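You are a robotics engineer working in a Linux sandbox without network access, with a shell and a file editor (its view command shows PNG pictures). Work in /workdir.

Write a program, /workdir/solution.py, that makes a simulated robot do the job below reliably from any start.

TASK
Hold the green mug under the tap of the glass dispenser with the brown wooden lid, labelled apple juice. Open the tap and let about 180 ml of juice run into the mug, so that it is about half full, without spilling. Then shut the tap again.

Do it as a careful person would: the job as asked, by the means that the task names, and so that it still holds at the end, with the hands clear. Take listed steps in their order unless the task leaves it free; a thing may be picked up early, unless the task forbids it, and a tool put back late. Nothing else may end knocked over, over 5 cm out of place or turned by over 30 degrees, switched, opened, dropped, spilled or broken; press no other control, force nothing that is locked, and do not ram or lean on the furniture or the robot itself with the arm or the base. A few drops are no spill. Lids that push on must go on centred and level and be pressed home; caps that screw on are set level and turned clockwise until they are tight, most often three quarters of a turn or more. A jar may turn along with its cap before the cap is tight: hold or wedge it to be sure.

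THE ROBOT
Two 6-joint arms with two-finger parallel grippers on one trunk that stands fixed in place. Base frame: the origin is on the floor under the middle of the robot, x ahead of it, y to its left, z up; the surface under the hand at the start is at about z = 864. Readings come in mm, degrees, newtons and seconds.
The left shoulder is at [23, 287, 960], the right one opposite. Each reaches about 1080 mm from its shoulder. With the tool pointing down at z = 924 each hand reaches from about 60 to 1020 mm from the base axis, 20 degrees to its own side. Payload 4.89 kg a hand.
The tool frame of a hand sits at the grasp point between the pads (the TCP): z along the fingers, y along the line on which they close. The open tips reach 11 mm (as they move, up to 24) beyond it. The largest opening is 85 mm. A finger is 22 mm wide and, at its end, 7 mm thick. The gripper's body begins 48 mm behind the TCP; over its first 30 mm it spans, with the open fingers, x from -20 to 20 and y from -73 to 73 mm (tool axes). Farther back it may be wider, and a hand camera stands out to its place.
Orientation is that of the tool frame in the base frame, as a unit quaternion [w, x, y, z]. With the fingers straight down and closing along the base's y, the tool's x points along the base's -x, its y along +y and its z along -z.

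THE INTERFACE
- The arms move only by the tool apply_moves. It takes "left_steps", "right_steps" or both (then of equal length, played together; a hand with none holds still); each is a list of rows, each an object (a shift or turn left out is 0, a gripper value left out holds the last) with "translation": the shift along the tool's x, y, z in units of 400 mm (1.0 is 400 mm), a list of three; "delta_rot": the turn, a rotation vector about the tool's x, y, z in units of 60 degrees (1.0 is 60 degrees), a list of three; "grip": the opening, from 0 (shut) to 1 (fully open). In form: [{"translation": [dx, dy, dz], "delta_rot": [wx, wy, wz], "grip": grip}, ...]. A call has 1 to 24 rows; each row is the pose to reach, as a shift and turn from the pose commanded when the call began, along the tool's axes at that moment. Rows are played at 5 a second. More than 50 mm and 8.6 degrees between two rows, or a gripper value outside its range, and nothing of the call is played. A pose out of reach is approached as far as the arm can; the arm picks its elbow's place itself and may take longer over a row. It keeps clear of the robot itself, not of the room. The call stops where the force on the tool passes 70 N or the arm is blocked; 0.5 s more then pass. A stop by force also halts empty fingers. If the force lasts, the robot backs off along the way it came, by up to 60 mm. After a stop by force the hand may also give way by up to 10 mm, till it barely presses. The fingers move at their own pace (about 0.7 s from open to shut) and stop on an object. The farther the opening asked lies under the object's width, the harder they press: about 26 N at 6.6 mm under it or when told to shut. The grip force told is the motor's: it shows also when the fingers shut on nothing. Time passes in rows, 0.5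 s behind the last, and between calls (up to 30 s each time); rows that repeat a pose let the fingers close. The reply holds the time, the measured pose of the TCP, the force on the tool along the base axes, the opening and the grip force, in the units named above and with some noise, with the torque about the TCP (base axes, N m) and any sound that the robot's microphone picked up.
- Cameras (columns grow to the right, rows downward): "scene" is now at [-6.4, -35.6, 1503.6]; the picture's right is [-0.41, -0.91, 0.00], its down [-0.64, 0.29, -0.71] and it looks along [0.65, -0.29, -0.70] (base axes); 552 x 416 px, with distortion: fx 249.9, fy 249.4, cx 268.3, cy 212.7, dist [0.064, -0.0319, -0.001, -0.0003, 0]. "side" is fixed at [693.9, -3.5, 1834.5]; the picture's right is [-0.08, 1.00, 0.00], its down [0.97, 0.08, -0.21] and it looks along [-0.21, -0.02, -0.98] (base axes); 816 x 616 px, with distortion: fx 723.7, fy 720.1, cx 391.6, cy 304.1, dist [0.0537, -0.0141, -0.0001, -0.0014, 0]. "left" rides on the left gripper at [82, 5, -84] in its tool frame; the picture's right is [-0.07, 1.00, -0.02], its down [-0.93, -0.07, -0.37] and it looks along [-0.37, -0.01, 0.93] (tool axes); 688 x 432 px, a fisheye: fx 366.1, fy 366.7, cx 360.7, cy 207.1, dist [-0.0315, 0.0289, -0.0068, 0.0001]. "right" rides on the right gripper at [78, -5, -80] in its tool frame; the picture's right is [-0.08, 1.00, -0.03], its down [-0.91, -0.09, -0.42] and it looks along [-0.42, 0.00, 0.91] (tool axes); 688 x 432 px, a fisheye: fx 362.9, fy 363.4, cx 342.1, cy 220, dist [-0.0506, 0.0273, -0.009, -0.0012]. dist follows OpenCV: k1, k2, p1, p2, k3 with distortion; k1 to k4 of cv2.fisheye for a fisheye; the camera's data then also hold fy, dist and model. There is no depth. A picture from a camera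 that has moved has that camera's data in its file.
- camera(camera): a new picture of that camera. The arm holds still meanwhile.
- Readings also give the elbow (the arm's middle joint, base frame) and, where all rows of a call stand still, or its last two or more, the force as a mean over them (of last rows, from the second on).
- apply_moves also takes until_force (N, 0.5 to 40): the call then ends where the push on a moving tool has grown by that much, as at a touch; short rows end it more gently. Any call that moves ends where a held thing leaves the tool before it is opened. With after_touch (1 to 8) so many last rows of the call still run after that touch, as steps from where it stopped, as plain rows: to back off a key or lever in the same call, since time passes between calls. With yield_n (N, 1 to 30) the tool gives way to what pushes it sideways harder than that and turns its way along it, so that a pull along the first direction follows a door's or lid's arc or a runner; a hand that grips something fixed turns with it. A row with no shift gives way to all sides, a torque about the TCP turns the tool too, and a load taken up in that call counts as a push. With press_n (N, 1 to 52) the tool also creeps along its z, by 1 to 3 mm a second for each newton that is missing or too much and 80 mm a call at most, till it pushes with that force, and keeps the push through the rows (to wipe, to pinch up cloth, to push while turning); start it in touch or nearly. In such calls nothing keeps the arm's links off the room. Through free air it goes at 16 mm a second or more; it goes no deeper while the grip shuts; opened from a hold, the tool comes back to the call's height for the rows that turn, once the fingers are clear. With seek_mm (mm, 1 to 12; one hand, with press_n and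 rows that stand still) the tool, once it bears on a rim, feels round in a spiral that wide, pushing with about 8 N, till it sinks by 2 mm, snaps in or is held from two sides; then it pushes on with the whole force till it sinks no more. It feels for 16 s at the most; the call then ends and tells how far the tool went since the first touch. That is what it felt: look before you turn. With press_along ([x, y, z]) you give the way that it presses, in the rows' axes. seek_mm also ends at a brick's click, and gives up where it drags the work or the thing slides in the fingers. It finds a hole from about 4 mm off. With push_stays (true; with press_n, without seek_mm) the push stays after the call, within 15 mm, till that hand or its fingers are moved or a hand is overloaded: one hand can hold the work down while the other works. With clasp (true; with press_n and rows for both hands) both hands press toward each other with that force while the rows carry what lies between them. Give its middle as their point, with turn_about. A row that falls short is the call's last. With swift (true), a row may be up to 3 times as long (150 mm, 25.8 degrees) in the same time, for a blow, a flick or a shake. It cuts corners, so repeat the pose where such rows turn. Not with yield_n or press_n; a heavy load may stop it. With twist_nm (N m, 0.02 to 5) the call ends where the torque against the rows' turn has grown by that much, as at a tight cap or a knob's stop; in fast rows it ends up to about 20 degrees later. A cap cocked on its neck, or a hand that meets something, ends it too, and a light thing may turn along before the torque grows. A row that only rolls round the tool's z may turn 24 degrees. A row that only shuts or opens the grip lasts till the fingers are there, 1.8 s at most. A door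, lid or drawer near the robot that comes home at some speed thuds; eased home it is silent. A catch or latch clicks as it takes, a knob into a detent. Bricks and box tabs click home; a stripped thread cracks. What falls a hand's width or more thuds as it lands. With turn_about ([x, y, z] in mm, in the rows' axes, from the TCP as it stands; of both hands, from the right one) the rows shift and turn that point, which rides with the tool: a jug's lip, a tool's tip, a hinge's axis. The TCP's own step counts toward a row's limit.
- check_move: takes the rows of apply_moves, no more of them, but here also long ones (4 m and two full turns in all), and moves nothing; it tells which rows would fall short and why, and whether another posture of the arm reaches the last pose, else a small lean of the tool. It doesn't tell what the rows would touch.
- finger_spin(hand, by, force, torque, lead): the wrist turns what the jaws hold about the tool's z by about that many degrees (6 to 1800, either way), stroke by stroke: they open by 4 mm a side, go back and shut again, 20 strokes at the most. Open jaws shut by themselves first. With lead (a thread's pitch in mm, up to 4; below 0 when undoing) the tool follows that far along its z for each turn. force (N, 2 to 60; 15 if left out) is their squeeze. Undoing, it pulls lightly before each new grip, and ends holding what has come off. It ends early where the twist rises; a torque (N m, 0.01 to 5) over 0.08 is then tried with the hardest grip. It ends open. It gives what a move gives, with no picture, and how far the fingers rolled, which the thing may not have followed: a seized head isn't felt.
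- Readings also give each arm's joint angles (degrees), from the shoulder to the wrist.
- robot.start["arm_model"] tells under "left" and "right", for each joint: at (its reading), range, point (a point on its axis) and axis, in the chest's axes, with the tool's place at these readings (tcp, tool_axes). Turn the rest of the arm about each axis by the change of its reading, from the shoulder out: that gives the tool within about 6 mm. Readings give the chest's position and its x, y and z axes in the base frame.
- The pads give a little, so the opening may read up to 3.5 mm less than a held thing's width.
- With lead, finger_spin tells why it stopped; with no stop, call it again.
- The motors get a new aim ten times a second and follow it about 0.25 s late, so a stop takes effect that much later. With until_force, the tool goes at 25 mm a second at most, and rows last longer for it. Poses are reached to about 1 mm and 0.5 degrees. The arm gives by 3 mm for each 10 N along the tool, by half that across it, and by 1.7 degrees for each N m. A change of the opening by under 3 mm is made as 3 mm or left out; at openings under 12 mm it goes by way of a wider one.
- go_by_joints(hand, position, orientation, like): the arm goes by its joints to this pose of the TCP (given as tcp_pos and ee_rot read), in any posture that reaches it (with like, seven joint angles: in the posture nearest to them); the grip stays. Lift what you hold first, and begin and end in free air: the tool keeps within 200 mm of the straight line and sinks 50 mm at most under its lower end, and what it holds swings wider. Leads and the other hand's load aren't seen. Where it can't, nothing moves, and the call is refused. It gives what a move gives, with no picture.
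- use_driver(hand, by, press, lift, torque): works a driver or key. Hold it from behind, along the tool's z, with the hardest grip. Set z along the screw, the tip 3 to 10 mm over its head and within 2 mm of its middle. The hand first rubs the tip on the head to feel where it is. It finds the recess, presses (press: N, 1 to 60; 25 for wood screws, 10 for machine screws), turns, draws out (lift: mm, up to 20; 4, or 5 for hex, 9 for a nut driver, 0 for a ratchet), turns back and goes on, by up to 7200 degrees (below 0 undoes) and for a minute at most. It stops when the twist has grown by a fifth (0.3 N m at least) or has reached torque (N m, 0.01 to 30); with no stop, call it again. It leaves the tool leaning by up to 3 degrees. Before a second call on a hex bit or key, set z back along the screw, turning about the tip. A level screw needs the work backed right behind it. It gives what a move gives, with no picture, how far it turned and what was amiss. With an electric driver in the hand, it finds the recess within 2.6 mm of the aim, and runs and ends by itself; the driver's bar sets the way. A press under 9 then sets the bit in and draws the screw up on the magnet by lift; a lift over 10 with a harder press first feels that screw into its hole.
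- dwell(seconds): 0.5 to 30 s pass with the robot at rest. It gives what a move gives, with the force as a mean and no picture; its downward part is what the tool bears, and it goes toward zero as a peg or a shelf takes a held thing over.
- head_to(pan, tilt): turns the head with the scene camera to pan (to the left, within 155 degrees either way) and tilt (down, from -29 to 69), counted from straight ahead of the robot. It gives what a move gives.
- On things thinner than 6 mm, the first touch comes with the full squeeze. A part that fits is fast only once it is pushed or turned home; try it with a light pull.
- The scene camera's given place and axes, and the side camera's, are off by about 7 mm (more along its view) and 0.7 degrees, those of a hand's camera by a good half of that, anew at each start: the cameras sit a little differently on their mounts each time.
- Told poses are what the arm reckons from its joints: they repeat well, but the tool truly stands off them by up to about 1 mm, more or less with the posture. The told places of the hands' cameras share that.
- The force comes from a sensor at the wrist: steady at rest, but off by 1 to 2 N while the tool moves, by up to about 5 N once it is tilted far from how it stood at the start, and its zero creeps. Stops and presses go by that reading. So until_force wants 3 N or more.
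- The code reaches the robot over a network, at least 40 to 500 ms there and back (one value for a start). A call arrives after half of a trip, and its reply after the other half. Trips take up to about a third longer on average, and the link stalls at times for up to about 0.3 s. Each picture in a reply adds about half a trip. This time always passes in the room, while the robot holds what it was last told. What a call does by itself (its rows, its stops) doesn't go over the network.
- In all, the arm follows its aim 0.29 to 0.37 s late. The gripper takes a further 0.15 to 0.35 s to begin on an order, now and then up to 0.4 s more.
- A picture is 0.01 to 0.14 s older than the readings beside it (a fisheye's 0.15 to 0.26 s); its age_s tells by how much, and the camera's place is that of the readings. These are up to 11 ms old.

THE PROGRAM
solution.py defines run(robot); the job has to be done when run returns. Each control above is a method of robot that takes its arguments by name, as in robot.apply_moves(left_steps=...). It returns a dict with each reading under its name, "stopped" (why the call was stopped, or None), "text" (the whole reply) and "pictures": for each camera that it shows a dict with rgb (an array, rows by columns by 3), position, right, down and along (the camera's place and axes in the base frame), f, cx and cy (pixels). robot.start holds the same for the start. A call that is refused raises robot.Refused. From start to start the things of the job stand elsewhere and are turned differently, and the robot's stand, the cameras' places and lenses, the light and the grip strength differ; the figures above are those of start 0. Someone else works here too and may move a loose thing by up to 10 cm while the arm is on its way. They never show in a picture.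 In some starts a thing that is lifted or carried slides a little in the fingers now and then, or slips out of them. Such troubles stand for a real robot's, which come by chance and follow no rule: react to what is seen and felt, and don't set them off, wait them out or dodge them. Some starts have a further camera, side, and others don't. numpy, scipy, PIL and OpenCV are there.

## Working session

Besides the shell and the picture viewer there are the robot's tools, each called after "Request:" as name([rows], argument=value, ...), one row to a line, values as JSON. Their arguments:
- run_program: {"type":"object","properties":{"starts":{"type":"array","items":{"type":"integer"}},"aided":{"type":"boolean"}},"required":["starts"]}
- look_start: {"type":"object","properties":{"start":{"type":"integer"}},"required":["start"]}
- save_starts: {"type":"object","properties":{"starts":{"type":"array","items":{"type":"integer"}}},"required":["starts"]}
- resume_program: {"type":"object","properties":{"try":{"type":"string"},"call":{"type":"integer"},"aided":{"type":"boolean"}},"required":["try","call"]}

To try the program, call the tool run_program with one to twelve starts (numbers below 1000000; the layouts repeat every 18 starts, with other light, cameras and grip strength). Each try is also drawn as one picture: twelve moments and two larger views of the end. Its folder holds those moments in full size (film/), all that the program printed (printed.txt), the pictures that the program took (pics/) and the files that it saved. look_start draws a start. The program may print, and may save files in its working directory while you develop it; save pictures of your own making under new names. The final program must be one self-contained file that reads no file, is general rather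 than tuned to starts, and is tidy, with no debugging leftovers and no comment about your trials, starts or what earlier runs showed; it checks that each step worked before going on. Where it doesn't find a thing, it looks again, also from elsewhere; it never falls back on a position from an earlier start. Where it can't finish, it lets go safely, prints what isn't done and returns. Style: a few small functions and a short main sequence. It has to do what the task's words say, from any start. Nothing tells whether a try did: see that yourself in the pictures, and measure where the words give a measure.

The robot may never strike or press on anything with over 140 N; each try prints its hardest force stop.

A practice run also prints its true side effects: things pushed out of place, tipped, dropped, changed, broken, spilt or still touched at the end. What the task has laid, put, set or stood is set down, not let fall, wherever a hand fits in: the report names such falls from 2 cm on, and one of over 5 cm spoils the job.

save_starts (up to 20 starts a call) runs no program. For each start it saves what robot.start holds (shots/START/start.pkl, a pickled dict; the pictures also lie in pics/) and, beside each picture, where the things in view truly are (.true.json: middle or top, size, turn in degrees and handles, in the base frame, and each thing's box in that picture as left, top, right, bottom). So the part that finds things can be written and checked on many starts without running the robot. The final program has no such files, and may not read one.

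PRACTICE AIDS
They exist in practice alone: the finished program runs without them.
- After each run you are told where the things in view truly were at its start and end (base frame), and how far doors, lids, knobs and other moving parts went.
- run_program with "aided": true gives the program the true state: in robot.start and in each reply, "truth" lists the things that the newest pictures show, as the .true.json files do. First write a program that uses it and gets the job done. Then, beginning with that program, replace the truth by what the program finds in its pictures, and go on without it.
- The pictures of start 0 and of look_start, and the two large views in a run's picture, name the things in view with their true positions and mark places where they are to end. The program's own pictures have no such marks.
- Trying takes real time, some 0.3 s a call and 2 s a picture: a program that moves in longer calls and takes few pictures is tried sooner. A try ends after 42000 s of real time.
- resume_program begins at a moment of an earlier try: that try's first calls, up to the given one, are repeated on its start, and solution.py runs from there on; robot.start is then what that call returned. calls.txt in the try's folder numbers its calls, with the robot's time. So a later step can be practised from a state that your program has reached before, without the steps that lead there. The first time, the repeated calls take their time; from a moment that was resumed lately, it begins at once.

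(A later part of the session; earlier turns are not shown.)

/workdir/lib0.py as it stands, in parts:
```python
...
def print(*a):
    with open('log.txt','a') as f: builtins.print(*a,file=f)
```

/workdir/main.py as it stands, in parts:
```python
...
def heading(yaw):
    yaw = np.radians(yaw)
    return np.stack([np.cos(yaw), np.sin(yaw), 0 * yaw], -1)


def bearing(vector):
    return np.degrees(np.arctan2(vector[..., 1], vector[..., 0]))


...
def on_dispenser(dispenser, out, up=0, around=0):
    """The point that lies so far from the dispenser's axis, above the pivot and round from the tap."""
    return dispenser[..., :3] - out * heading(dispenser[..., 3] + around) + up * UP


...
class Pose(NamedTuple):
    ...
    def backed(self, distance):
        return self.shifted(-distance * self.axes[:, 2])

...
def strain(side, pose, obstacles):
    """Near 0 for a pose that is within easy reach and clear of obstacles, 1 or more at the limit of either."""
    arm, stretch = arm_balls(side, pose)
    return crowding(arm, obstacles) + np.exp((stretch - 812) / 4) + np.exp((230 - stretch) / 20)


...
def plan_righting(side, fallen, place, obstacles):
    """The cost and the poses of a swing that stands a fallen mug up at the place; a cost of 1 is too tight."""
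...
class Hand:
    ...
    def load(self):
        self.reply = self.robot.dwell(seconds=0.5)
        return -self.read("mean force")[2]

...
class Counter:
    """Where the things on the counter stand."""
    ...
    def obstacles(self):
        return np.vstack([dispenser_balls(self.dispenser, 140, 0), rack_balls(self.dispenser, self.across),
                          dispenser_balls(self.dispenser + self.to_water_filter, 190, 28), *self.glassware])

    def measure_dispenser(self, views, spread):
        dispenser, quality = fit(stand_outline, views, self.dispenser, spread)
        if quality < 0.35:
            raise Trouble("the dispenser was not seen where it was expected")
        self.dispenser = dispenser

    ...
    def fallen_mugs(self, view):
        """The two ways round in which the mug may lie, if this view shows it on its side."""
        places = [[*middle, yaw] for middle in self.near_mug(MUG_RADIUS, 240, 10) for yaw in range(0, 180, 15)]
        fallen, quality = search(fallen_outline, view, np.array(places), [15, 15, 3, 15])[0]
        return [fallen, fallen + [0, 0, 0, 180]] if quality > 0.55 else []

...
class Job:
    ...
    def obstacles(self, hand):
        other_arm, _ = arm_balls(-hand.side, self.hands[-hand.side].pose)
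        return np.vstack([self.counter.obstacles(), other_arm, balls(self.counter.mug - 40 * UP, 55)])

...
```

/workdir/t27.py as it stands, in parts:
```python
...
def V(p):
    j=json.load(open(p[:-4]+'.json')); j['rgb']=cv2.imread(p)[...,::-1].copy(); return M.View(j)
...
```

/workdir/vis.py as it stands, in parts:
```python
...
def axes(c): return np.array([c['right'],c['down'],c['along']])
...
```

Request:
run_program(starts=[504,505,506,507,508,509,510,511,512,513,514,515])

```text
start 504: the program ran to its end; ended at 133 s after 75 calls; force stops 0; side effects: none; picture: runs/037_start504/film.png
truly, at the start (base frame, mm): mug middle [612.0, -56.0, 910.0], turned -85.0 degrees; mini cherry jam middle [622.0, -346.0, 889.0], turned -68.0 degrees; mini apricot jam middle [628.0, -418.0, 889.0], turned -85.0 degrees; mini cherry jam middle [673.0, -342.0, 889.0], turned -68.0 degrees; juice dispenser tap middle [756.0, -58.0, 1072.0], turned to 0.0 degrees (shut 0.0, open 60.0); juice dispenser lid middle [842.0, -118.0, 1236.0], turned -125.0 degrees; mini apricot jam middle [678.0, -414.0, 889.0], turned -102.0 degrees; mini honey middle [632.0, -486.0, 889.0], turned -60.0 degrees; jam tray middle [667.0, -449.0, 874.0], turned -85.0 degrees; granola dispenser crank middle [843.0, -450.0, 1058.0], turned to 0.0 degrees (shut 0.0, open 360.0); juice dispenser middle [820.0, -103.0, 1044.0], turned -125.0 degrees; mini honey middle [684.0, -483.0, 889.0], turned -98.0 degrees; water filter tap middle [706.0, 268.0, 1072.0], turned to 0.0 degrees (shut 0.0, open 60.0); juice glass middle [544.0, 180.0, 914.0], turned -150.0 degrees; juice glass middle [545.0, 73.0, 914.0], turned -129.0 degrees
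truly, at the end (base frame, mm): mug middle [718.0, -63.0, 910.0], turned -110.0 degrees; water filter tap middle [706.0, 268.0, 1072.0], turned to 0.0 degrees (shut 0.0, open 60.0); water jug middle [566.0, 357.0, 950.0], turned -138.0 degrees
truly, parts that move: juice dispenser tap turns from 0 (shut) to 60 (open) degrees: 0 at the start, 0 to 25.6 on the way, -0 at the end; granola dispenser crank turns from 0 (shut) to 360 (open) degrees: 0 at the start, 0 to 0 on the way, 0 at the end; water filter tap turns from 0 (shut) to 60 (open) degrees: 0 at the start, 0 to 0 on the way, 0 at the end; maple syrup pump slides from 0 (shut) to 13 (open) mm: -0 at the start, -0 to -0 on the way, -0 at the end; buffet top drawer slides from 0 (shut) to 380 (open) mm: 0 at the start, 0 to 0 on the way, 0 at the end
Done: about 172 ml are in the mug, the tap is shut.

start 505: the program ran to its end; ended at 126 s after 68 calls; force stops 0; side effects: none; picture: runs/037_start505/film.png
truly, at the start (base frame, mm): mug middle [546.0, -29.0, 897.0], turned 12.0 degrees; filter upper tank middle [700.0, 198.0, 1182.0], turned -148.0 degrees; juice dispenser tap middle [640.0, -49.0, 1059.0], turned to 0.0 degrees (shut 0.0, open 60.0); water filter tap middle [641.0, 291.0, 1059.0], turned to 0.0 degrees (shut 0.0, open 60.0); juice dispenser lid middle [745.0, -61.0, 1223.0], turned -97.0 degrees; juice glass middle [474.0, 155.0, 901.0], turned 148.0 degrees; juice glass middle [461.0, 250.0, 901.0], turned 178.0 degrees; water filter middle [685.0, 222.0, 991.0], turned -148.0 degrees; mini cherry jam middle [448.0, -286.0, 877.0], turned -66.0 degrees
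truly, at the end (base frame, mm): mug middle [623.0, -51.0, 897.0], turned 42.0 degrees; water filter tap middle [641.0, 291.0, 1059.0], turned to 0.0 degrees (shut 0.0, open 60.0); filter upper tank middle [700.0, 198.0, 1182.0], turned -148.0 degrees; granola dispenser lid middle [766.0, -420.0, 1353.0], turned -94.0 degrees; granola dispenser crank middle [691.0, -414.0, 1045.0], turned to 0.0 degrees (shut 0.0, open 360.0); water jug middle [503.0, 418.0, 937.0], turned -144.0 degrees; juice glass middle [461.0, 250.0, 901.0], turned 178.0 degrees; water filter middle [685.0, 222.0, 991.0], turned -148.0 degrees
truly, parts that move: juice dispenser tap turns from 0 (shut) to 60 (open) degrees: 0 at the start, 0 to 25.3 on the way, 0 at the end; water filter tap turns from 0 (shut) to 60 (open) degrees: 0 at the start, 0 to 0 on the way, 0 at the end; granola dispenser crank turns from 0 (shut) to 360 (open) degrees: 0 at the start, 0 to 0 on the way, 0 at the end; maple syrup pump slides from 0 (shut) to 13 (open) mm: -0 at the start, -0 to -0 on the way, -0 at the end; buffet top drawer slides from 0 (shut) to 380 (open) mm: 0 at the start, 0 to 0 on the way, 0 at the end
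Done: about 171 ml are in the mug, the tap is shut.

start 506: the program ran to its end; ended at 131 s after 77 calls; force stops 0; side effects: none; picture: runs/037_start506/film.png
truly, at the start (base frame, mm): mug middle [475.0, -92.0, 898.0], turned -21.0 degrees; water filter tap middle [536.0, 234.0, 1059.0], turned to 0.0 degrees (shut 0.0, open 60.0); juice dispenser tap middle [579.0, -46.0, 1059.0], turned to 0.0 degrees (shut 0.0, open 60.0); juice dispenser lid middle [684.0, -42.0, 1224.0], turned -88.0 degrees; filter upper tank middle [645.0, 240.0, 1183.0], turned -87.0 degrees; granola dispenser crank middle [667.0, -392.0, 1046.0], turned to 0.0 degrees (shut 0.0, open 360.0); granola dispenser lid middle [742.0, -392.0, 1354.0], turned -90.0 degrees; mini cherry jam middle [428.0, -219.0, 877.0], turned -86.0 degrees; mini apricot jam middle [412.0, -289.0, 877.0], turned -103.0 degrees; mini cherry jam middle [478.0, -231.0, 877.0], turned -86.0 degrees; mini apricot jam middle [460.0, -301.0, 877.0], turned -120.0 degrees; juice dispenser middle [657.0, -43.0, 1032.0], turned -88.0 degrees; mini honey middle [394.0, -355.0, 877.0], turned -78.0 degrees; water filter middle [618.0, 238.0, 992.0], turned -87.0 degrees; mini honey middle [444.0, -369.0, 877.0], turned -116.0 degrees; jam tray middle [439.0, -331.0, 862.0], turned -104.0 degrees
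truly, at the end (base frame, mm): mug middle [563.0, -53.0, 898.0], turned 40.0 degrees; water filter tap middle [536.0, 234.0, 1059.0], turned to 0.0 degrees (shut 0.0, open 60.0); filter upper tank middle [645.0, 240.0, 1183.0], turned -87.0 degrees; granola dispenser lid middle [742.0, -392.0, 1354.0], turned -90.0 degrees; granola dispenser crank middle [667.0, -392.0, 1046.0], turned to 0.0 degrees (shut 0.0, open 360.0); water filter middle [618.0, 238.0, 992.0], turned -87.0 degrees; water jug middle [407.0, 420.0, 937.0], turned -140.0 degrees; juice dispenser lid middle [684.0, -43.0, 1224.0], turned -88.0 degrees; juice dispenser tap middle [579.0, -47.0, 1059.0], turned to -0.0 degrees (shut 0.0, open 60.0); juice glass middle [379.0, 291.0, 902.0], turned -124.0 degrees; mini honey middle [394.0, -355.0, 877.0], turned -78.0 degrees; mini apricot jam middle [412.0, -289.0, 877.0], turned -103.0 degrees; juice glass middle [377.0, 185.0, 902.0], turned -140.0 degrees
truly, parts that move: water filter tap turns from 0 (shut) to 60 (open) degrees: 0 at the start, 0 to 0 on the way, 0 at the end; juice dispenser tap turns from 0 (shut) to 60 (open) degrees: 0 at the start, 0 to 24.5 on the way, -0 at the end; granola dispenser crank turns from 0 (shut) to 360 (open) degrees: 0 at the start, 0 to 0 on the way, 0 at the end; maple syrup pump slides from 0 (shut) to 13 (open) mm: -0 at the start, -0 to -0 on the way, -0 at the end; buffet top drawer slides from 0 (shut) to 380 (open) mm: 0 at the start, 0 to 0 on the way, 0 at the end
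Done: about 166 ml are in the mug, the tap is shut.

start 507: the program ran to its end; ended at 125 s after 70 calls; force stops 0; side effects: none; picture: runs/037_start507/film.png
truly, at the start (base frame, mm): mug middle [661.0, 62.0, 898.0], turned -135.0 degrees
truly, at the end (base frame, mm): mug middle [849.0, 173.0, 898.0], turned -173.0 degrees
truly, parts that move: water filter tap turns from 0 (shut) to 60 (open) degrees: 0 at the start, 0 to 0 on the way, 0 at the end; juice dispenser tap turns from 0 (shut) to 60 (open) degrees: 0 at the start, 0 to 27 on the way, 0 at the end; maple syrup pump slides from 0 (shut) to 13 (open) mm: -0 at the start, -0 to -0 on the way, -0 at the end; granola dispenser crank turns from 0 (shut) to 360 (open) degrees: 0 at the start, 0 to 0 on the way, 0 at the end; buffet top drawer slides from 0 (shut) to 380 (open) mm: 0 at the start, 0 to 0 on the way, 0 at the end
Done: about 167 ml are in the mug, the tap is shut.

start 508: the program ran to its end; ended at 128 s after 70 calls; force stops 0; side effects: none; picture: runs/037_start508/film.png
truly, at the start (base frame, mm): mug middle [619.0, -255.0, 898.0], turned 13.0 degrees; mini cherry jam middle [631.0, -498.0, 878.0], turned -48.0 degrees; water jug middle [647.0, 150.0, 938.0], turned -134.0 degrees; juice glass middle [644.0, 3.0, 902.0], turned -154.0 degrees; mini cherry jam middle [677.0, -477.0, 878.0], turned -48.0 degrees; juice glass middle [623.0, -87.0, 902.0], turned -148.0 degrees; mini apricot jam middle [660.0, -563.0, 878.0], turned -65.0 degrees
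truly, at the end (base frame, mm): mug middle [836.0, -203.0, 898.0], turned 57.0 degrees
truly, parts that move: juice dispenser tap turns from 0 (shut) to 60 (open) degrees: 0 at the start, 0 to 26.6 on the way, 0 at the end; water filter tap turns from 0 (shut) to 60 (open) degrees: 0 at the start, 0 to 0 on the way, 0 at the end; maple syrup pump slides from 0 (shut) to 13 (open) mm: -0 at the start, -0 to -0 on the way, -0 at the end; granola dispenser crank turns from 0 (shut) to 360 (open) degrees: 0 at the start, 0 to 0 on the way, 0 at the end; buffet top drawer slides from 0 (shut) to 380 (open) mm: 75 at the start, 75 to 75 on the way, 75 at the end
Done: about 174 ml are in the mug, the tap is shut.

start 509: the program ran to its end; ended at 125 s after 66 calls; force stops 0; side effects: none; picture: runs/037_start509/film.png
truly, at the start (base frame, mm): mug middle [386.0, -12.0, 912.0], turned 18.0 degrees; filter upper tank middle [562.0, 306.0, 1197.0], turned -141.0 degrees; water filter tap middle [493.0, 392.0, 1073.0], turned to 0.0 degrees (shut 0.0, open 60.0); water filter middle [545.0, 328.0, 1005.0], turned -141.0 degrees; juice dispenser tap middle [535.0, 43.0, 1073.0], turned to 0.0 degrees (shut 0.0, open 60.0); juice dispenser lid middle [613.0, -27.0, 1238.0], turned -132.0 degrees; juice glass middle [383.0, 223.0, 916.0], turned -154.0 degrees; granola dispenser lid middle [636.0, -366.0, 1368.0], turned -93.0 degrees; juice glass middle [373.0, 120.0, 916.0], turned -153.0 degrees; juice dispenser middle [593.0, -9.0, 1045.0], turned -132.0 degrees; granola dispenser crank middle [560.0, -362.0, 1060.0], turned to 0.0 degrees (shut 0.0, open 360.0); maple syrup pump middle [650.0, -180.0, 1043.0], slid to -0.0 (shut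 0.0, open 13.0); water jug middle [352.0, 466.0, 951.0], turned -143.0 degrees; mini cherry jam middle [426.0, -225.0, 892.0], turned -115.0 degrees; mini apricot jam middle [377.0, -278.0, 892.0], turned -132.0 degrees; mini cherry jam middle [463.0, -260.0, 892.0], turned -115.0 degrees
truly, at the end (base frame, mm): mug middle [520.0, 50.0, 912.0], turned 27.0 degrees; filter upper tank middle [562.0, 306.0, 1197.0], turned -141.0 degrees; granola dispenser lid middle [636.0, -366.0, 1368.0], turned -93.0 degrees; water filter tap middle [493.0, 392.0, 1073.0], turned to 0.0 degrees (shut 0.0, open 60.0); granola dispenser crank middle [560.0, -362.0, 1060.0], turned to 0.0 degrees (shut 0.0, open 360.0); water filter middle [545.0, 328.0, 1005.0], turned -141.0 degrees; corn flakes dispenser lid middle [622.0, -615.0, 1368.0], turned -93.0 degrees; juice dispenser lid middle [613.0, -28.0, 1238.0], turned -132.0 degrees; juice dispenser tap middle [535.0, 42.0, 1073.0], turned to -0.0 degrees (shut 0.0, open 60.0); water jug middle [352.0, 466.0, 951.0], turned -143.0 degrees; maple syrup pump middle [650.0, -180.0, 1043.0], slid to -0.0 (shut 0.0, open 13.0); juice glass middle [383.0, 223.0, 916.0], turned -154.0 degrees; corn flakes dispenser crank middle [547.0, -611.0, 1060.0], turned to 0.0 degrees (shut 0.0, open 360.0); mini apricot jam middle [413.0, -313.0, 892.0], turned -150.0 degrees; mini apricot jam middle [377.0, -278.0, 892.0], turned -132.0 degrees; mini honey middle [367.0, -364.0, 892.0], turned -145.0 degrees
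truly, parts that move: water filter tap turns from 0 (shut) to 60 (open) degrees: 0 at the start, 0 to 0 on the way, 0 at the end; juice dispenser tap turns from 0 (shut) to 60 (open) degrees: 0 at the start, 0 to 26.8 on the way, -0 at the end; granola dispenser crank turns from 0 (shut) to 360 (open) degrees: 0 at the start, 0 to 0 on the way, 0 at the end; maple syrup pump slides from 0 (shut) to 13 (open) mm: -0 at the start, -0 to -0 on the way, -0 at the end; corn flakes dispenser crank turns from 0 (shut) to 360 (open) degrees: 0 at the start, 0 to 0 on the way, 0 at the end; buffet top drawer slides from 0 (shut) to 380 (open) mm: 0 at the start, 0 to 0 on the way, 0 at the end
Done: about 167 ml are in the mug, the tap is shut.

start 510: the program ran to its end; ended at 136 s after 76 calls; force stops 0; side effects: none; picture: runs/037_start510/film.png
truly, at the start (base frame, mm): mug middle [798.0, 185.0, 912.0], turned 97.0 degrees; juice glass middle [696.0, 351.0, 916.0], turned 179.0 degrees; juice glass middle [684.0, 231.0, 916.0], turned 177.0 degrees; mini plum jam middle [643.0, -265.0, 891.0], turned -132.0 degrees; mini honey middle [689.0, -211.0, 891.0], turned -107.0 degrees
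truly, at the end (base frame, mm): mug middle [890.0, 24.0, 912.0], turned 56.0 degrees
truly, parts that move: juice dispenser tap turns from 0 (shut) to 60 (open) degrees: 0 at the start, 0 to 25.1 on the way, 0 at the end; granola dispenser crank turns from 0 (shut) to 360 (open) degrees: 0 at the start, 0 to 0 on the way, 0 at the end; maple syrup pump slides from 0 (shut) to 13 (open) mm: -0 at the start, -0 to -0 on the way, -0 at the end; water filter tap turns from 0 (shut) to 60 (open) degrees: 0 at the start, 0 to 0 on the way, 0 at the end; buffet top drawer slides from 0 (shut) to 380 (open) mm: 74.2 at the start, 74.2 to 74.2 on the way, 74.2 at the end
Done: about 170 ml are in the mug, the tap is shut.

start 511: the program ran to its end; ended at 216 s after 123 calls; force stops 0; side effects: mug tipped; picture: runs/037_start511/film.png
truly, at the start (base frame, mm): mug middle [392.0, -83.0, 905.0], turned -112.0 degrees; filter upper tank middle [590.0, 297.0, 1189.0], turned -119.0 degrees; water filter tap middle [494.0, 350.0, 1066.0], turned to 0.0 degrees (shut 0.0, open 60.0); juice dispenser tap middle [595.0, 91.0, 1066.0], turned to 0.0 degrees (shut 0.0, open 60.0); water filter middle [566.0, 310.0, 998.0], turned -119.0 degrees; juice dispenser lid middle [671.0, 19.0, 1231.0], turned -133.0 degrees; juice dispenser middle [652.0, 37.0, 1038.0], turned -133.0 degrees; juice glass middle [352.0, 172.0, 909.0], turned 127.0 degrees; juice glass middle [371.0, 69.0, 909.0], turned -177.0 degrees; granola dispenser crank middle [698.0, -313.0, 1052.0], turned to 0.0 degrees (shut 0.0, open 360.0); granola dispenser lid middle [773.0, -305.0, 1360.0], turned -83.0 degrees; mini cherry jam middle [432.0, -246.0, 885.0], turned -15.0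 degrees; mini cherry jam middle [404.0, -288.0, 885.0], turned -16.0 degrees; mini apricot jam middle [492.0, -285.0, 885.0], turned -50.0 degrees; mini apricot jam middle [464.0, -327.0, 885.0], turned -32.0 degrees; water jug middle [355.0, 467.0, 944.0], turned -133.0 degrees
truly, at the end (base frame, mm): mug middle [475.0, -39.0, 896.0], turned -140.0 degrees; filter upper tank middle [590.0, 297.0, 1189.0], turned -119.0 degrees; water filter tap middle [494.0, 350.0, 1066.0], turned to 0.0 degrees (shut 0.0, open 60.0); water filter middle [566.0, 310.0, 998.0], turned -119.0 degrees; granola dispenser lid middle [773.0, -305.0, 1360.0], turned -83.0 degrees; juice dispenser tap middle [595.0, 91.0, 1066.0], turned to 0.0 degrees (shut 0.0, open 60.0); granola dispenser crank middle [698.0, -313.0, 1052.0], turned to 0.0 degrees (shut 0.0, open 360.0); water jug middle [355.0, 467.0, 944.0], turned -133.0 degrees; juice dispenser lid middle [671.0, 19.0, 1231.0], turned -133.0 degrees; mini cherry jam middle [404.0, -288.0, 885.0], turned -16.0 degrees; mini apricot jam middle [464.0, -327.0, 885.0], turned -32.0 degrees; mini cherry jam middle [432.0, -246.0, 885.0], turned -15.0 degrees; juice glass middle [352.0, 172.0, 909.0], turned 127.0 degrees; mini apricot jam middle [492.0, -285.0, 885.0], turned -50.0 degrees
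truly, parts that move: water filter tap turns from 0 (shut) to 60 (open) degrees: 0 at the start, 0 to 0 on the way, 0 at the end; juice dispenser tap turns from 0 (shut) to 60 (open) degrees: 0 at the start, 0 to 0 on the way, 0 at the end; granola dispenser crank turns from 0 (shut) to 360 (open) degrees: 0 at the start, 0 to 0 on the way, 0 at the end; maple syrup pump slides from 0 (shut) to 13 (open) mm: -0 at the start, -0 to -0 on the way, -0 at the end
Setback: the mug was not seen standing where it was expected.
Setback: the mug was not seen standing where it was expected.
Setback: the mug was not seen standing where it was expected.
Not done: no juice is in the mug.

start 512: the program ran to its end; ended at 170 s after 89 calls; force stops 0; side effects: none; picture: runs/037_start512/film.png
truly, at the start (base frame, mm): mug middle [375.0, -75.0, 913.0], turned 147.0 degrees; juice dispenser lid middle [671.0, -10.0, 1239.0], turned -104.0 degrees; juice dispenser tap middle [569.0, 15.0, 1074.0], turned to 0.0 degrees (shut 0.0, open 60.0); water filter tap middle [520.0, 292.0, 1074.0], turned to 0.0 degrees (shut 0.0, open 60.0); filter upper tank middle [627.0, 264.0, 1197.0], turned -104.0 degrees; granola dispenser crank middle [638.0, -354.0, 1060.0], turned to 0.0 degrees (shut 0.0, open 360.0); granola dispenser lid middle [714.0, -354.0, 1368.0], turned -90.0 degrees; juice dispenser middle [645.0, -3.0, 1046.0], turned -104.0 degrees; mini cherry jam middle [406.0, -267.0, 892.0], turned -71.0 degrees; juice glass middle [360.0, 154.0, 917.0], turned 131.0 degrees; juice glass middle [362.0, 47.0, 917.0], turned -145.0 degrees; water filter middle [600.0, 271.0, 1006.0], turned -104.0 degrees; mini cherry jam middle [355.0, -267.0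, 892.0], turned -72.0 degrees; maple syrup pump middle [760.0, -187.0, 1043.0], slid to -0.0 (shut 0.0, open 13.0); mini apricot jam middle [406.0, -339.0, 892.0], turned -106.0 degrees; mini apricot jam middle [356.0, -339.0, 892.0], turned -88.0 degrees
truly, at the end (base frame, mm): mug middle [553.0, 17.0, 913.0], turned 36.0 degrees; water filter tap middle [520.0, 292.0, 1074.0], turned to 0.0 degrees (shut 0.0, open 60.0); filter upper tank middle [627.0, 264.0, 1197.0], turned -104.0 degrees; granola dispenser lid middle [714.0, -354.0, 1368.0], turned -90.0 degrees; granola dispenser crank middle [638.0, -354.0, 1060.0], turned to 0.0 degrees (shut 0.0, open 360.0); water filter middle [600.0, 271.0, 1006.0], turned -104.0 degrees; water jug middle [344.0, 471.0, 952.0], turned -146.0 degrees; mini apricot jam middle [356.0, -339.0, 892.0], turned -88.0 degrees; mini apricot jam middle [406.0, -339.0, 892.0], turned -106.0 degrees; juice dispenser lid middle [668.0, -11.0, 1239.0], turned -100.0 degrees; mini cherry jam middle [355.0, -267.0, 892.0], turned -72.0 degrees; mini cherry jam middle [406.0, -267.0, 892.0], turned -71.0 degrees; juice dispenser tap middle [567.0, 12.0, 1074.0], turned to 0.0 degrees (shut 0.0, open 60.0); mini honey middle [356.0, -408.0, 892.0], turned -64.0 degrees; mini honey middle [408.0, -408.0, 892.0], turned -102.0 degrees; corn flakes dispenser lid middle [712.0, -604.0, 1368.0], turned -90.0 degrees
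truly, parts that move: juice dispenser tap turns from 0 (shut) to 60 (open) degrees: 0 at the start, 0 to 25.7 on the way, 0 at the end; water filter tap turns from 0 (shut) to 60 (open) degrees: 0 at the start, 0 to 0 on the way, 0 at the end; granola dispenser crank turns from 0 (shut) to 360 (open) degrees: 0 at the start, 0 to 0 on the way, 0 at the end; maple syrup pump slides from 0 (shut) to 13 (open) mm: -0 at the start, -0 to -0 on the way, -0 at the end; buffet top drawer slides from 0 (shut) to 380 (open) mm: 46.6 at the start, 46.6 to 46.6 on the way, 46.6 at the end
Done: about 195 ml are in the mug, the tap is shut.

start 513: the program ran to its end; ended at 136 s after 66 calls; force stops 0; side effects: none; picture: runs/037_start513/film.png
truly, at the start (base frame, mm): mug middle [450.0, -17.0, 910.0], turned 19.0 degrees; juice dispenser tap middle [679.0, 9.0, 1071.0], turned to 0.0 degrees (shut 0.0, open 60.0); juice dispenser lid middle [758.0, -59.0, 1236.0], turned -131.0 degrees; mini cherry jam middle [509.0, -243.0, 889.0], turned -75.0 degrees; mini cherry jam middle [560.0, -245.0, 889.0], turned -74.0 degrees; juice dispenser middle [738.0, -42.0, 1043.0], turned -131.0 degrees; mini apricot jam middle [506.0, -315.0, 889.0], turned -91.0 degrees; mini apricot jam middle [557.0, -317.0, 889.0], turned -109.0 degrees; mini honey middle [503.0, -383.0, 889.0], turned -67.0 degrees; jam tray middle [542.0, -351.0, 874.0], turned -92.0 degrees; granola dispenser crank middle [747.0, -386.0, 1058.0], turned to 0.0 degrees (shut 0.0, open 360.0); mini honey middle [555.0, -387.0, 889.0], turned -105.0 degrees; water filter tap middle [620.0, 344.0, 1071.0], turned to 0.0 degrees (shut 0.0, open 60.0); juice glass middle [470.0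, 157.0, 914.0], turned 132.0 degrees; filter upper tank middle [721.0, 300.0, 1195.0], turned -114.0 degrees; mini plum jam middle [502.0, -454.0, 889.0], turned -91.0 degrees
truly, at the end (base frame, mm): mug middle [664.0, 21.0, 910.0], turned 28.0 degrees; water filter tap middle [620.0, 344.0, 1071.0], turned to 0.0 degrees (shut 0.0, open 60.0); filter upper tank middle [721.0, 300.0, 1195.0], turned -114.0 degrees; water jug middle [486.0, 426.0, 949.0], turned -139.0 degrees; juice glass middle [476.0, 277.0, 914.0], turned -148.0 degrees; water filter middle [696.0, 311.0, 1003.0], turned -114.0 degrees; granola dispenser lid middle [823.0, -385.0, 1366.0], turned -89.0 degrees; mini apricot jam middle [506.0, -315.0, 889.0], turned -91.0 degrees
truly, parts that move: juice dispenser tap turns from 0 (shut) to 60 (open) degrees: 0 at the start, 0 to 25.5 on the way, 0 at the end; granola dispenser crank turns from 0 (shut) to 360 (open) degrees: 0 at the start, 0 to 0 on the way, 0 at the end; water filter tap turns from 0 (shut) to 60 (open) degrees: 0 at the start, 0 to 0 on the way, 0 at the end; maple syrup pump slides from 0 (shut) to 13 (open) mm: -0 at the start, -0 to -0 on the way, -0 at the end; buffet top drawer slides from 0 (shut) to 380 (open) mm: 0 at the start, 0 to 0 on the way, 0 at the end
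Done: about 169 ml are in the mug, the tap is shut.

start 514: the program ran to its end; ended at 264 s after 150 calls; force stops 0; side effects: none; picture: runs/037_start514/film.png
truly, at the start (base frame, mm): mug middle [448.0, 150.0, 913.0], turned 63.0 degrees; juice dispenser lid middle [733.0, 248.0, 1239.0], turned -23.0 degrees; water filter tap middle [599.0, 509.0, 1075.0], turned to 0.0 degrees (shut 0.0, open 60.0); juice dispenser middle [723.0, 223.0, 1047.0], turned -23.0 degrees; juice dispenser tap middle [692.0, 151.0, 1075.0], turned to 0.0 degrees (shut 0.0, open 60.0); filter upper tank middle [668.0, 595.0, 1198.0], turned -39.0 degrees; juice glass middle [421.0, 371.0, 917.0], turned -168.0 degrees; water filter middle [651.0, 573.0, 1007.0], turned -39.0 degrees; juice glass middle [401.0, 478.0, 917.0], turned 132.0 degrees; mini apricot jam middle [474.0, -67.0, 894.0], turned -79.0 degrees; mini cherry jam middle [461.0, 4.0, 894.0], turned -62.0 degrees; mini honey middle [486.0, -135.0, 894.0], turned -54.0 degrees; mini apricot jam middle [523.0, -58.0, 894.0], turned -96.0 degrees; mini cherry jam middle [511.0, 13.0, 894.0], turned -62.0 degrees; mini honey middle [537.0, -126.0, 894.0], turned -92.0 degrees; mini plum jam middle [501.0, -204.0, 894.0], turned -78.0 degrees
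truly, at the end (base frame, mm): mug middle [679.0, 135.0, 913.0], turned 61.0 degrees; juice dispenser lid middle [732.0, 245.0, 1239.0], turned -24.0 degrees; water filter tap middle [599.0, 509.0, 1075.0], turned to 0.0 degrees (shut 0.0, open 60.0); juice glass middle [421.0, 371.0, 917.0], turned -168.0 degrees; filter upper tank middle [668.0, 595.0, 1198.0], turned -39.0 degrees; juice dispenser tap middle [691.0, 150.0, 1075.0], turned to 0.0 degrees (shut 0.0, open 60.0); juice dispenser middle [722.0, 222.0, 1047.0], turned -24.0 degrees; juice glass middle [401.0, 478.0, 917.0], turned 132.0 degrees
truly, parts that move: water filter tap turns from 0 (shut) to 60 (open) degrees: 0 at the start, 0 to 0 on the way, 0 at the end; juice dispenser tap turns from 0 (shut) to 60 (open) degrees: 0 at the start, 0 to 24.7 on the way, 0 at the end; granola dispenser crank turns from 0 (shut) to 360 (open) degrees: 0 at the start, 0 to 0 on the way, 0 at the end; maple syrup pump slides from 0 (shut) to 13 (open) mm: -0 at the start, -0 to -0 on the way, -0 at the end; buffet top drawer slides from 0 (shut) to 380 (open) mm: 0 at the start, 0 to 0 on the way, -0 at the end
Done: about 177 ml are in the mug, the tap is shut.

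start 515: the program ran to its end; ended at 159 s after 89 calls; force stops 0; side effects: none; picture: runs/037_start515/film.png
truly, at the start (base frame, mm): mug middle [867.0, 123.0, 904.0], turned 131.0 degrees; mini honey middle [591.0, -287.0, 884.0], turned -132.0 degrees; mini plum jam middle [526.0, -317.0, 884.0], turned -156.0 degrees; mini apricot jam middle [654.0, -262.0, 884.0], turned -156.0 degrees; mini honey middle [610.0, -336.0, 884.0], turned -170.0 degrees; mini plum jam middle [546.0, -365.0, 884.0], turned -143.0 degrees; mini apricot jam middle [673.0, -308.0, 884.0], turned -174.0 degrees; jam tray middle [637.0, -309.0, 868.0], turned -157.0 degrees; mini cherry jam middle [720.0, -233.0, 884.0], turned -139.0 degrees; granola dispenser crank middle [800.0, -437.0, 1052.0], turned to 0.0 degrees (shut 0.0, open 360.0); mini cherry jam middle [740.0, -280.0, 884.0], turned -139.0 degrees; juice dispenser tap middle [935.0, -151.0, 1065.0], turned to 0.0 degrees (shut 0.0, open 60.0)
truly, at the end (base frame, mm): mug middle [898.0, -119.0, 904.0], turned 144.0 degrees
truly, parts that move: granola dispenser crank turns from 0 (shut) to 360 (open) degrees: 0 at the start, 0 to 0 on the way, 0 at the end; juice dispenser tap turns from 0 (shut) to 60 (open) degrees: 0 at the start, 0 to 21.9 on the way, 0 at the end; maple syrup pump slides from 0 (shut) to 13 (open) mm: -0 at the start, -0 to -0 on the way, -0 at the end; water filter tap turns from 0 (shut) to 60 (open) degrees: 0 at the start, 0 to 0 on the way, 0 at the end; buffet top drawer slides from 0 (shut) to 380 (open) mm: 0 at the start, 0 to 0 on the way, 0 at the end
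Done: about 174 ml are in the mug, the tap is shut.
```

View /workdir/runs/037_start511/film.png

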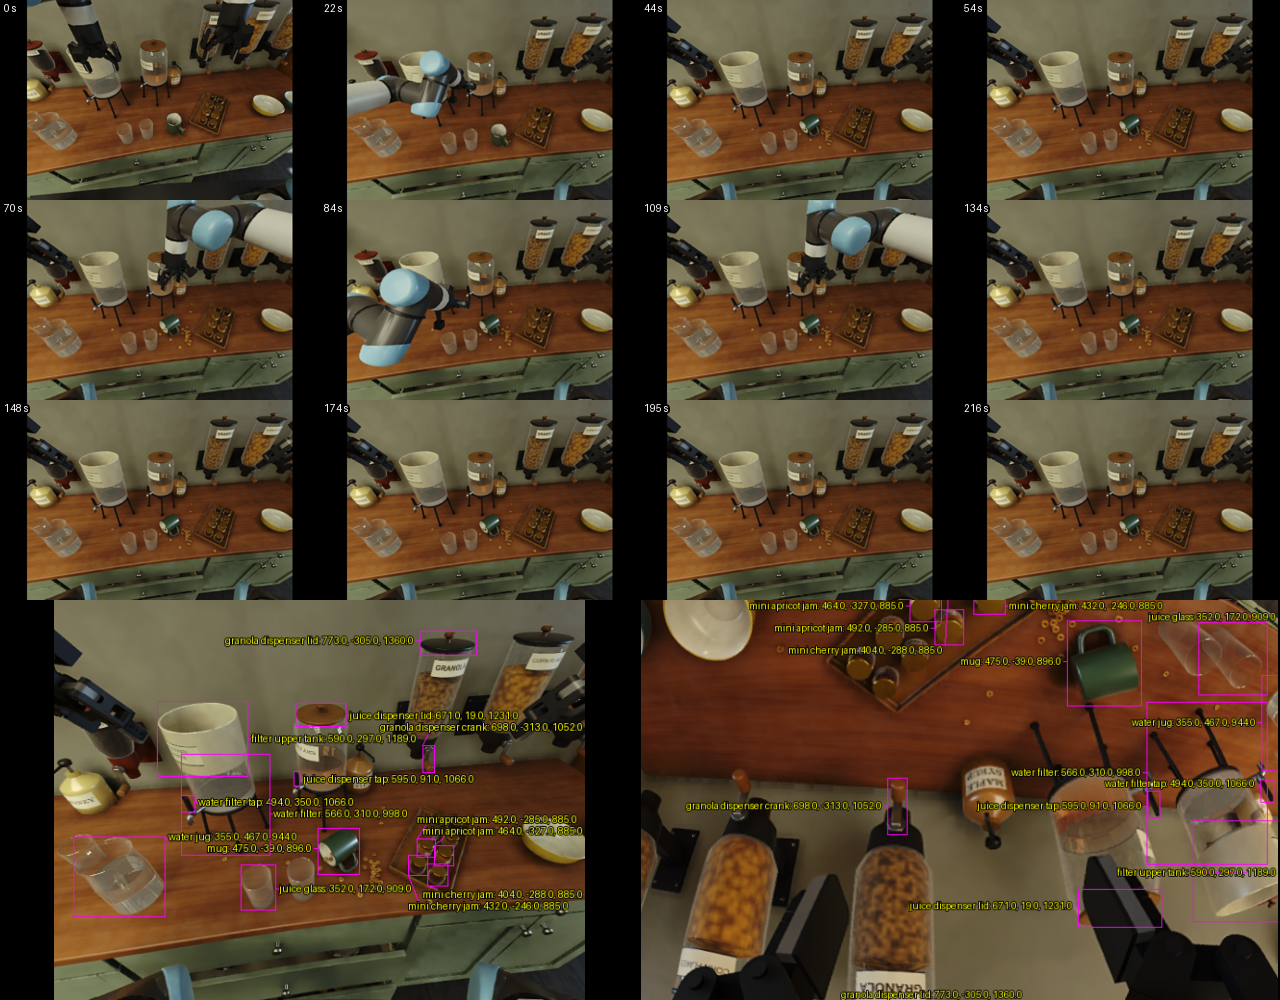

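```bash
cd /workdir && ls runs/037_start511 runs/037_start511/pics | head -90; cut -c1-260 runs/037_start511/calls.txt | head -70; cat mont.py t27.py
```

```text
runs/037_start511:
calls.txt
film
film.png
pics
printed.txt
solution.py

runs/037_start511/pics:
000_left.json
000_left.png
000_right.json
000_right.png
000_scene.json
000_scene.png
000_side.json
000_side.png
003_left.json
003_left.png
007_right.json
007_right.png
009_scene.json
009_scene.png
013_left.json
013_left.png
017_left.json
017_left.png
022_right.json
022_right.png
026_right.json
026_right.png
029_right.json
029_right.png
033_scene.json
033_scene.png
037_right.json
037_right.png
041_scene.json
041_scene.png
045_right.json
045_right.png
049_scene.json
049_scene.png
053_right.json
053_right.png
057_scene.json
057_scene.png
059_scene.json
059_scene.png
063_left.json
063_left.png
066_left.json
066_left.png
071_right.json
071_right.png
075_scene.json
075_scene.png
078_right.json
078_right.png
082_scene.json
082_scene.png
085_right.json
085_right.png
089_scene.json
089_scene.png
092_right.json
092_right.png
096_scene.json
096_scene.png
099_right.json
099_right.png
103_scene.json
103_scene.png
105_scene.json
105_scene.png
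109_left.json
109_left.png
112_left.json
112_left.png
117_right.json
117_right.png
120_scene.json
120_scene.png
123_right.json
123_right.png
127_scene.json
127_scene.png
130_right.json
130_right.png
134_scene.json
1 3.3 s apply_moves
2 4.3 s dwell
3 4.4 s camera
4 7.3 s apply_moves
5 8.5 s dwell
6 8.6 s camera
7 9.9 s head_to
8 9.9 s camera
9 16.9 s apply_moves
10 18.0 s dwell
11 18.1 s camera
12 20.9 s apply_moves
13 22.0 s dwell
14 22.1 s camera
15 26.2 s apply_moves
16 28.9 s apply_moves
17 30.0 s dwell
18 30.1 s camera
19 33.6 s apply_moves
20 34.8 s dwell
21 34.8 s camera
22 37.7 s apply_moves
23 38.8 s dwell
24 38.9 s camera
25 42.4 s apply_moves
26 43.5 s head_to
27 43.6 s camera
28 47.6 s apply_moves
29 48.7 s dwell
30 48.8 s camera
31 52.7 s apply_moves
32 53.8 s head_to
33 53.9 s camera
34 58.1 s apply_moves
35 59.2 s dwell
36 59.2 s camera
37 63.5 s apply_moves
38 64.6 s head_to
39 64.7 s camera
40 68.6 s apply_moves
41 69.7 s dwell
42 69.8 s camera
43 73.8 s apply_moves
44 74.9 s head_to
45 75.0 s camera
46 77.0 s head_to
47 77.1 s camera
48 84.3 s apply_moves
49 85.4 s dwell
50 85.5 s camera
51 88.1 s apply_moves
52 89.2 s dwell
53 89.3 s camera
54 93.5 s apply_moves
55 96.6 s apply_moves
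56 97.7 s dwell
57 97.9 s camera
58 101.9 s apply_moves
59 103.0 s head_to
60 103.1 s camera
61 107.3 s apply_moves
62 108.4 s dwell
63 108.6 s camera
64 112.8 s apply_moves
65 113.8 s head_to
66 113.9 s camera
67 118.0 s apply_moves
68 119.0 s dwell
69 119.1 s camera
70 123.1 s apply_moves
import sys,cv2,numpy as np
def mont(ims,cols=2,out='pics/m.png',names=None):
    h=max(i.shape[0] for i in ims); w=max(i.shape[1] for i in ims)
    rows=-(-len(ims)//cols); M=np.zeros((rows*h,cols*w,3),np.uint8)
    for k,i in enumerate(ims):
        y,x=k//cols*h,k%cols*w; M[y:y+i.shape[0],x:x+i.shape[1]]=i
        if names: cv2.putText(M,str(names[k]),(x+4,y+14),0,.45,(0,255,255),1)
    cv2.imwrite(out,M)
if __name__=='__main__':
    fs=sys.argv[3:]; sc=float(sys.argv[2])
    mont([cv2.resize(cv2.imread(f),None,fx=sc,fy=sc,interpolation=cv2.INTER_AREA if sc<1 else cv2.INTER_CUBIC) for f in fs],int(sys.argv[1]),names=[f.replace('runs/','').replace('/pics','') for f in fs])
import json,cv2,numpy as np,main as M
from functools import partial
np.set_printoptions(suppress=True,precision=2,linewidth=220)
def V(p):
    j=json.load(open(p[:-4]+'.json')); j['rgb']=cv2.imread(p)[...,::-1].copy(); return M.View(j)
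if __name__=='__main__':
    d='runs/027_start303/pics/'
    ang=np.arange(-180,180,15.)
    print('true handle about',6-35); print(ang)
    for n in ('009_scene','013_right','022_left','026_left','030_left','034_left'):
        v=V(d+n+'.png'); mug,q=M.fit(M.mug_outline,[v],[419,153,952],[15,15,6])
        h,hq=M.scan(partial(M.handle_outline,mug),[v],-180,180)
        print(n,mug,round(q,2),h,round(hq,2),'at true',M.scan(partial(M.handle_outline,mug),[v],-40,-18))
```

```bash
cd /workdir && d=runs/037_start511/pics; python3 mont.py 2 1 $d/009_scene.png $d/022_right.png $d/026_right.png $d/029_right.png; ls runs/037_start511/film; for n in 022_right 026_right 029_right; do python3 -c "
import json;j=json.load(open('$d/$n.json'));print({k:j[k] for k in ('position','along')})"; done
```

```text
00_0s.png
01_22s.png
02_44s.png
03_54s.png
04_70s.png
05_84s.png
06_109s.png
07_134s.png
08_148s.png
09_174s.png
10_195s.png
11_216s.png
{'position': [303.9, -161.2, 1253.4], 'along': [0.384, 0.3687, -0.8465]}
{'position': [234.0, -70.3, 986.3], 'along': [0.9562, 0.0073, -0.2926]}
{'position': [322.0, -148.1, 1254.6], 'along': [0.3798, 0.365, -0.85]}
```

View /workdir/pics/m.png

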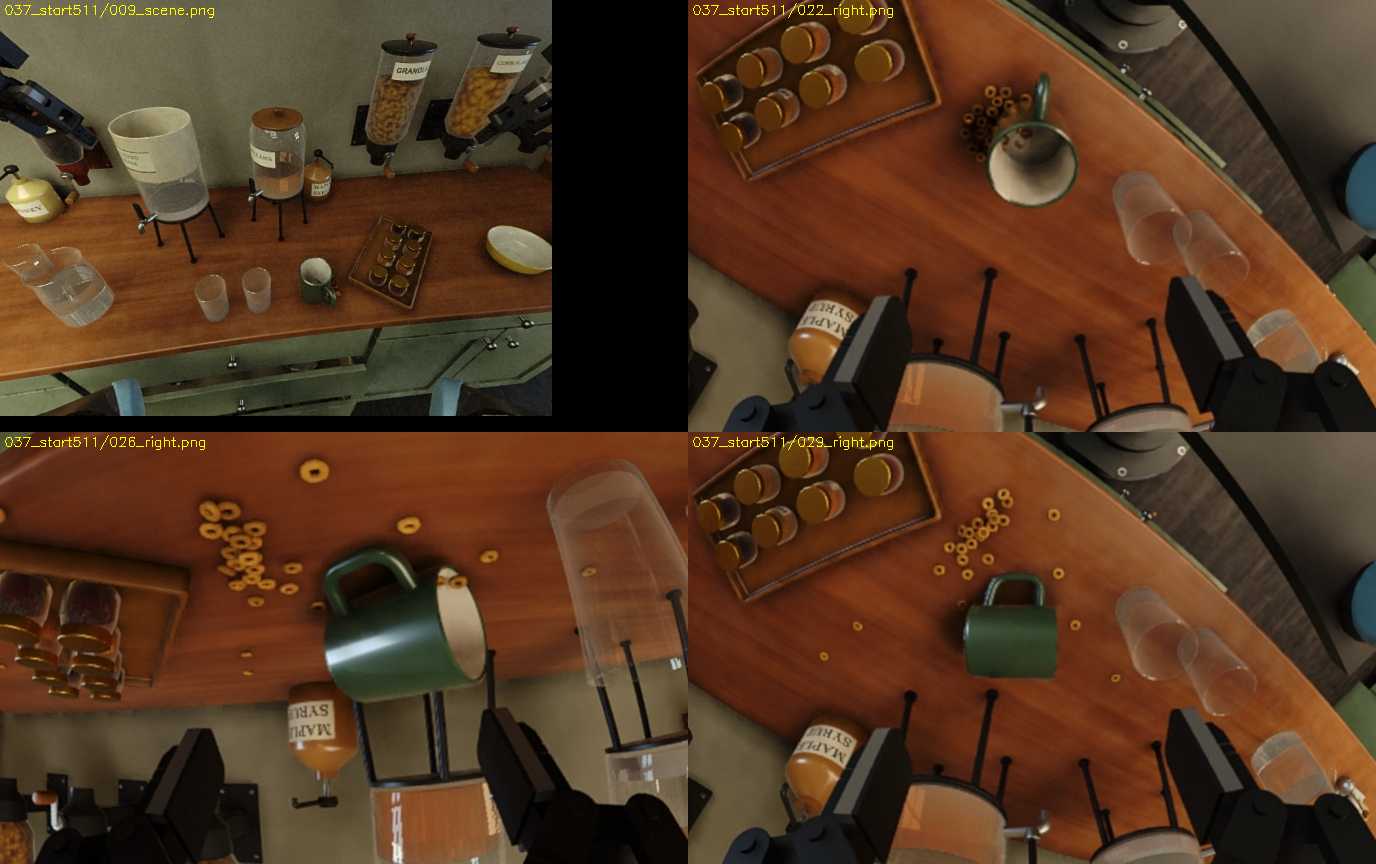

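```bash
cd /workdir && cmp main.py solution.py && cat > t50.py <<'E'
from t27 import *
d='runs/037_start511/pics/'
c=M.Counter(V(d+'009_scene.png'))
c.measure_dispenser([V(d+'013_left.png')],[45,45,30,12]); c.measure_dispenser([V(d+'013_left.png'),V(d+'017_left.png')],[12,12,10,5])
print('disp',c.dispenser,'mug',c.mug); print(np.vstack(c.glassware))
ob=c.obstacles()
import pickle; pickle.dump(c,open('c511.pkl','wb'))
for fallen in c.fallen_mugs(V(d+'033_scene.png')):
    inward=M.heading(M.bearing(M.on_dispenser(c.dispenser,2*M.SPOUT_OUT)-fallen[:3]))
    place=fallen[:3]+30*inward+50*M.UP
    for side in (1,-1):
        cost,sw=M.plan_righting(side,fallen,place,ob)
        poses=sw[::8]+[sw[e].backed(k) for e in (0,-1) for k in (0,45,90)]
        print(fallen,side,round(cost,2),sw[0].axes[:,2],sw[-1].axes[:,2],np.array([M.strain(side,p,ob) for p in poses]))
E
python3 t50.py
```

```text
disp [ 665.36   17.58 1038.17  -42.92] mug [389.59 -80.88 969.49]
[[ 363.91   60.75  903.78   39.  ]
 [ 363.91   60.75  928.28   39.  ]
 [ 363.91   60.75  952.78   39.  ]
 [ 344.04  162.89  904.     39.  ]
 [ 344.04  162.89  928.5    39.  ]
 [ 344.04  162.89  953.     39.  ]
 [ 815.01 -143.66  898.75   39.  ]
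 [ 815.01 -143.66  923.25   39.  ]
 [ 815.01 -143.66  947.75   39.  ]
 [ 356.79  469.19  919.91   59.8 ]
 [ 356.79  469.19  966.31   59.8 ]
 [ 356.79  469.19 1012.71   59.8 ]]
[491.14 -37.75 893.93 130.24] 1 12.18 [ 0.17 -0.2  -0.97] [ 0.51  0.82 -0.26] [11.97  0.09  0.05  0.03  0.01 11.97  0.77  0.03  0.02  0.    0.  ]
[491.14 -37.75 893.93 130.24] -1 12.08 [ 0.17 -0.2  -0.97] [ 0.02  0.97 -0.26] [11.9   0.04  0.05  0.04  0.03 11.9   0.72  0.01  0.03  0.01  0.01]
[491.14 -37.75 893.93 310.24] 1 7765.34 [-0.32  0.38 -0.87] [ 0.46  0.74 -0.5 ] [1756.29    0.01    1.06   22.89   11.71 1756.29 7763.46  783.21    0.02    0.      0.  ]
[491.14 -37.75 893.93 310.24] -1 7.32 [-0.32  0.38 -0.87] [ 0.35 -0.79 -0.5 ] [0.05 0.12 0.11 0.07 0.14 0.05 0.08 0.19 1.08 7.22 5.45]
```

```bash
cd /workdir && grep -l plan_righting t*.py; ls -t t*.py | head; nproc; for f in $(grep -l plan_righting t*.py | tail -3); do echo "## $f"; cat $f; done | head -120
```

```text
t35.py
t50.py
t50.py
t43.py
t42.py
t41.py
t40.py
t39.py
t38.py
t37.py
t36.py
t35.py
2
## t35.py
import pickle,time
from main import *
import main
np.set_printoptions(suppress=True,precision=0,linewidth=220)
import fv
L=pickle.load(open('layouts.pkl','rb')); C=pickle.load(open('counters.pkl','rb'))
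for s,l in L.items():
    c=C[s]; c.dispenser=D=l['disp']; ob=c.obstacles(); out=[]
    for yaw in range(0,360,30):
        f=np.array([*(l['mug']-50*UP),yaw]); place=f[:3]+30*heading(bearing(on_dispenser(D,242)-f[:3]))+50*UP
        try:
            side,g,sw=plan_righting(f,place,ob); out.append(f"{'L' if side>0 else 'R'}{'a' if sw[-1].axes[2,0]<0 else 'b'}{sw[-1].yaw:4.0f}")
        except Trouble: out.append('  --  ')
    print(f'{s:2d}',l['mug'][:2],'|'.join(out))
## t50.py
from t27 import *
d='runs/037_start511/pics/'
c=M.Counter(V(d+'009_scene.png'))
c.measure_dispenser([V(d+'013_left.png')],[45,45,30,12]); c.measure_dispenser([V(d+'013_left.png'),V(d+'017_left.png')],[12,12,10,5])
print('disp',c.dispenser,'mug',c.mug); print(np.vstack(c.glassware))
ob=c.obstacles()
import pickle; pickle.dump(c,open('c511.pkl','wb'))
for fallen in c.fallen_mugs(V(d+'033_scene.png')):
    inward=M.heading(M.bearing(M.on_dispenser(c.dispenser,2*M.SPOUT_OUT)-fallen[:3]))
    place=fallen[:3]+30*inward+50*M.UP
    for side in (1,-1):
        cost,sw=M.plan_righting(side,fallen,place,ob)
        poses=sw[::8]+[sw[e].backed(k) for e in (0,-1) for k in (0,45,90)]
        print(fallen,side,round(cost,2),sw[0].axes[:,2],sw[-1].axes[:,2],np.array([M.strain(side,p,ob) for p in poses]))
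```

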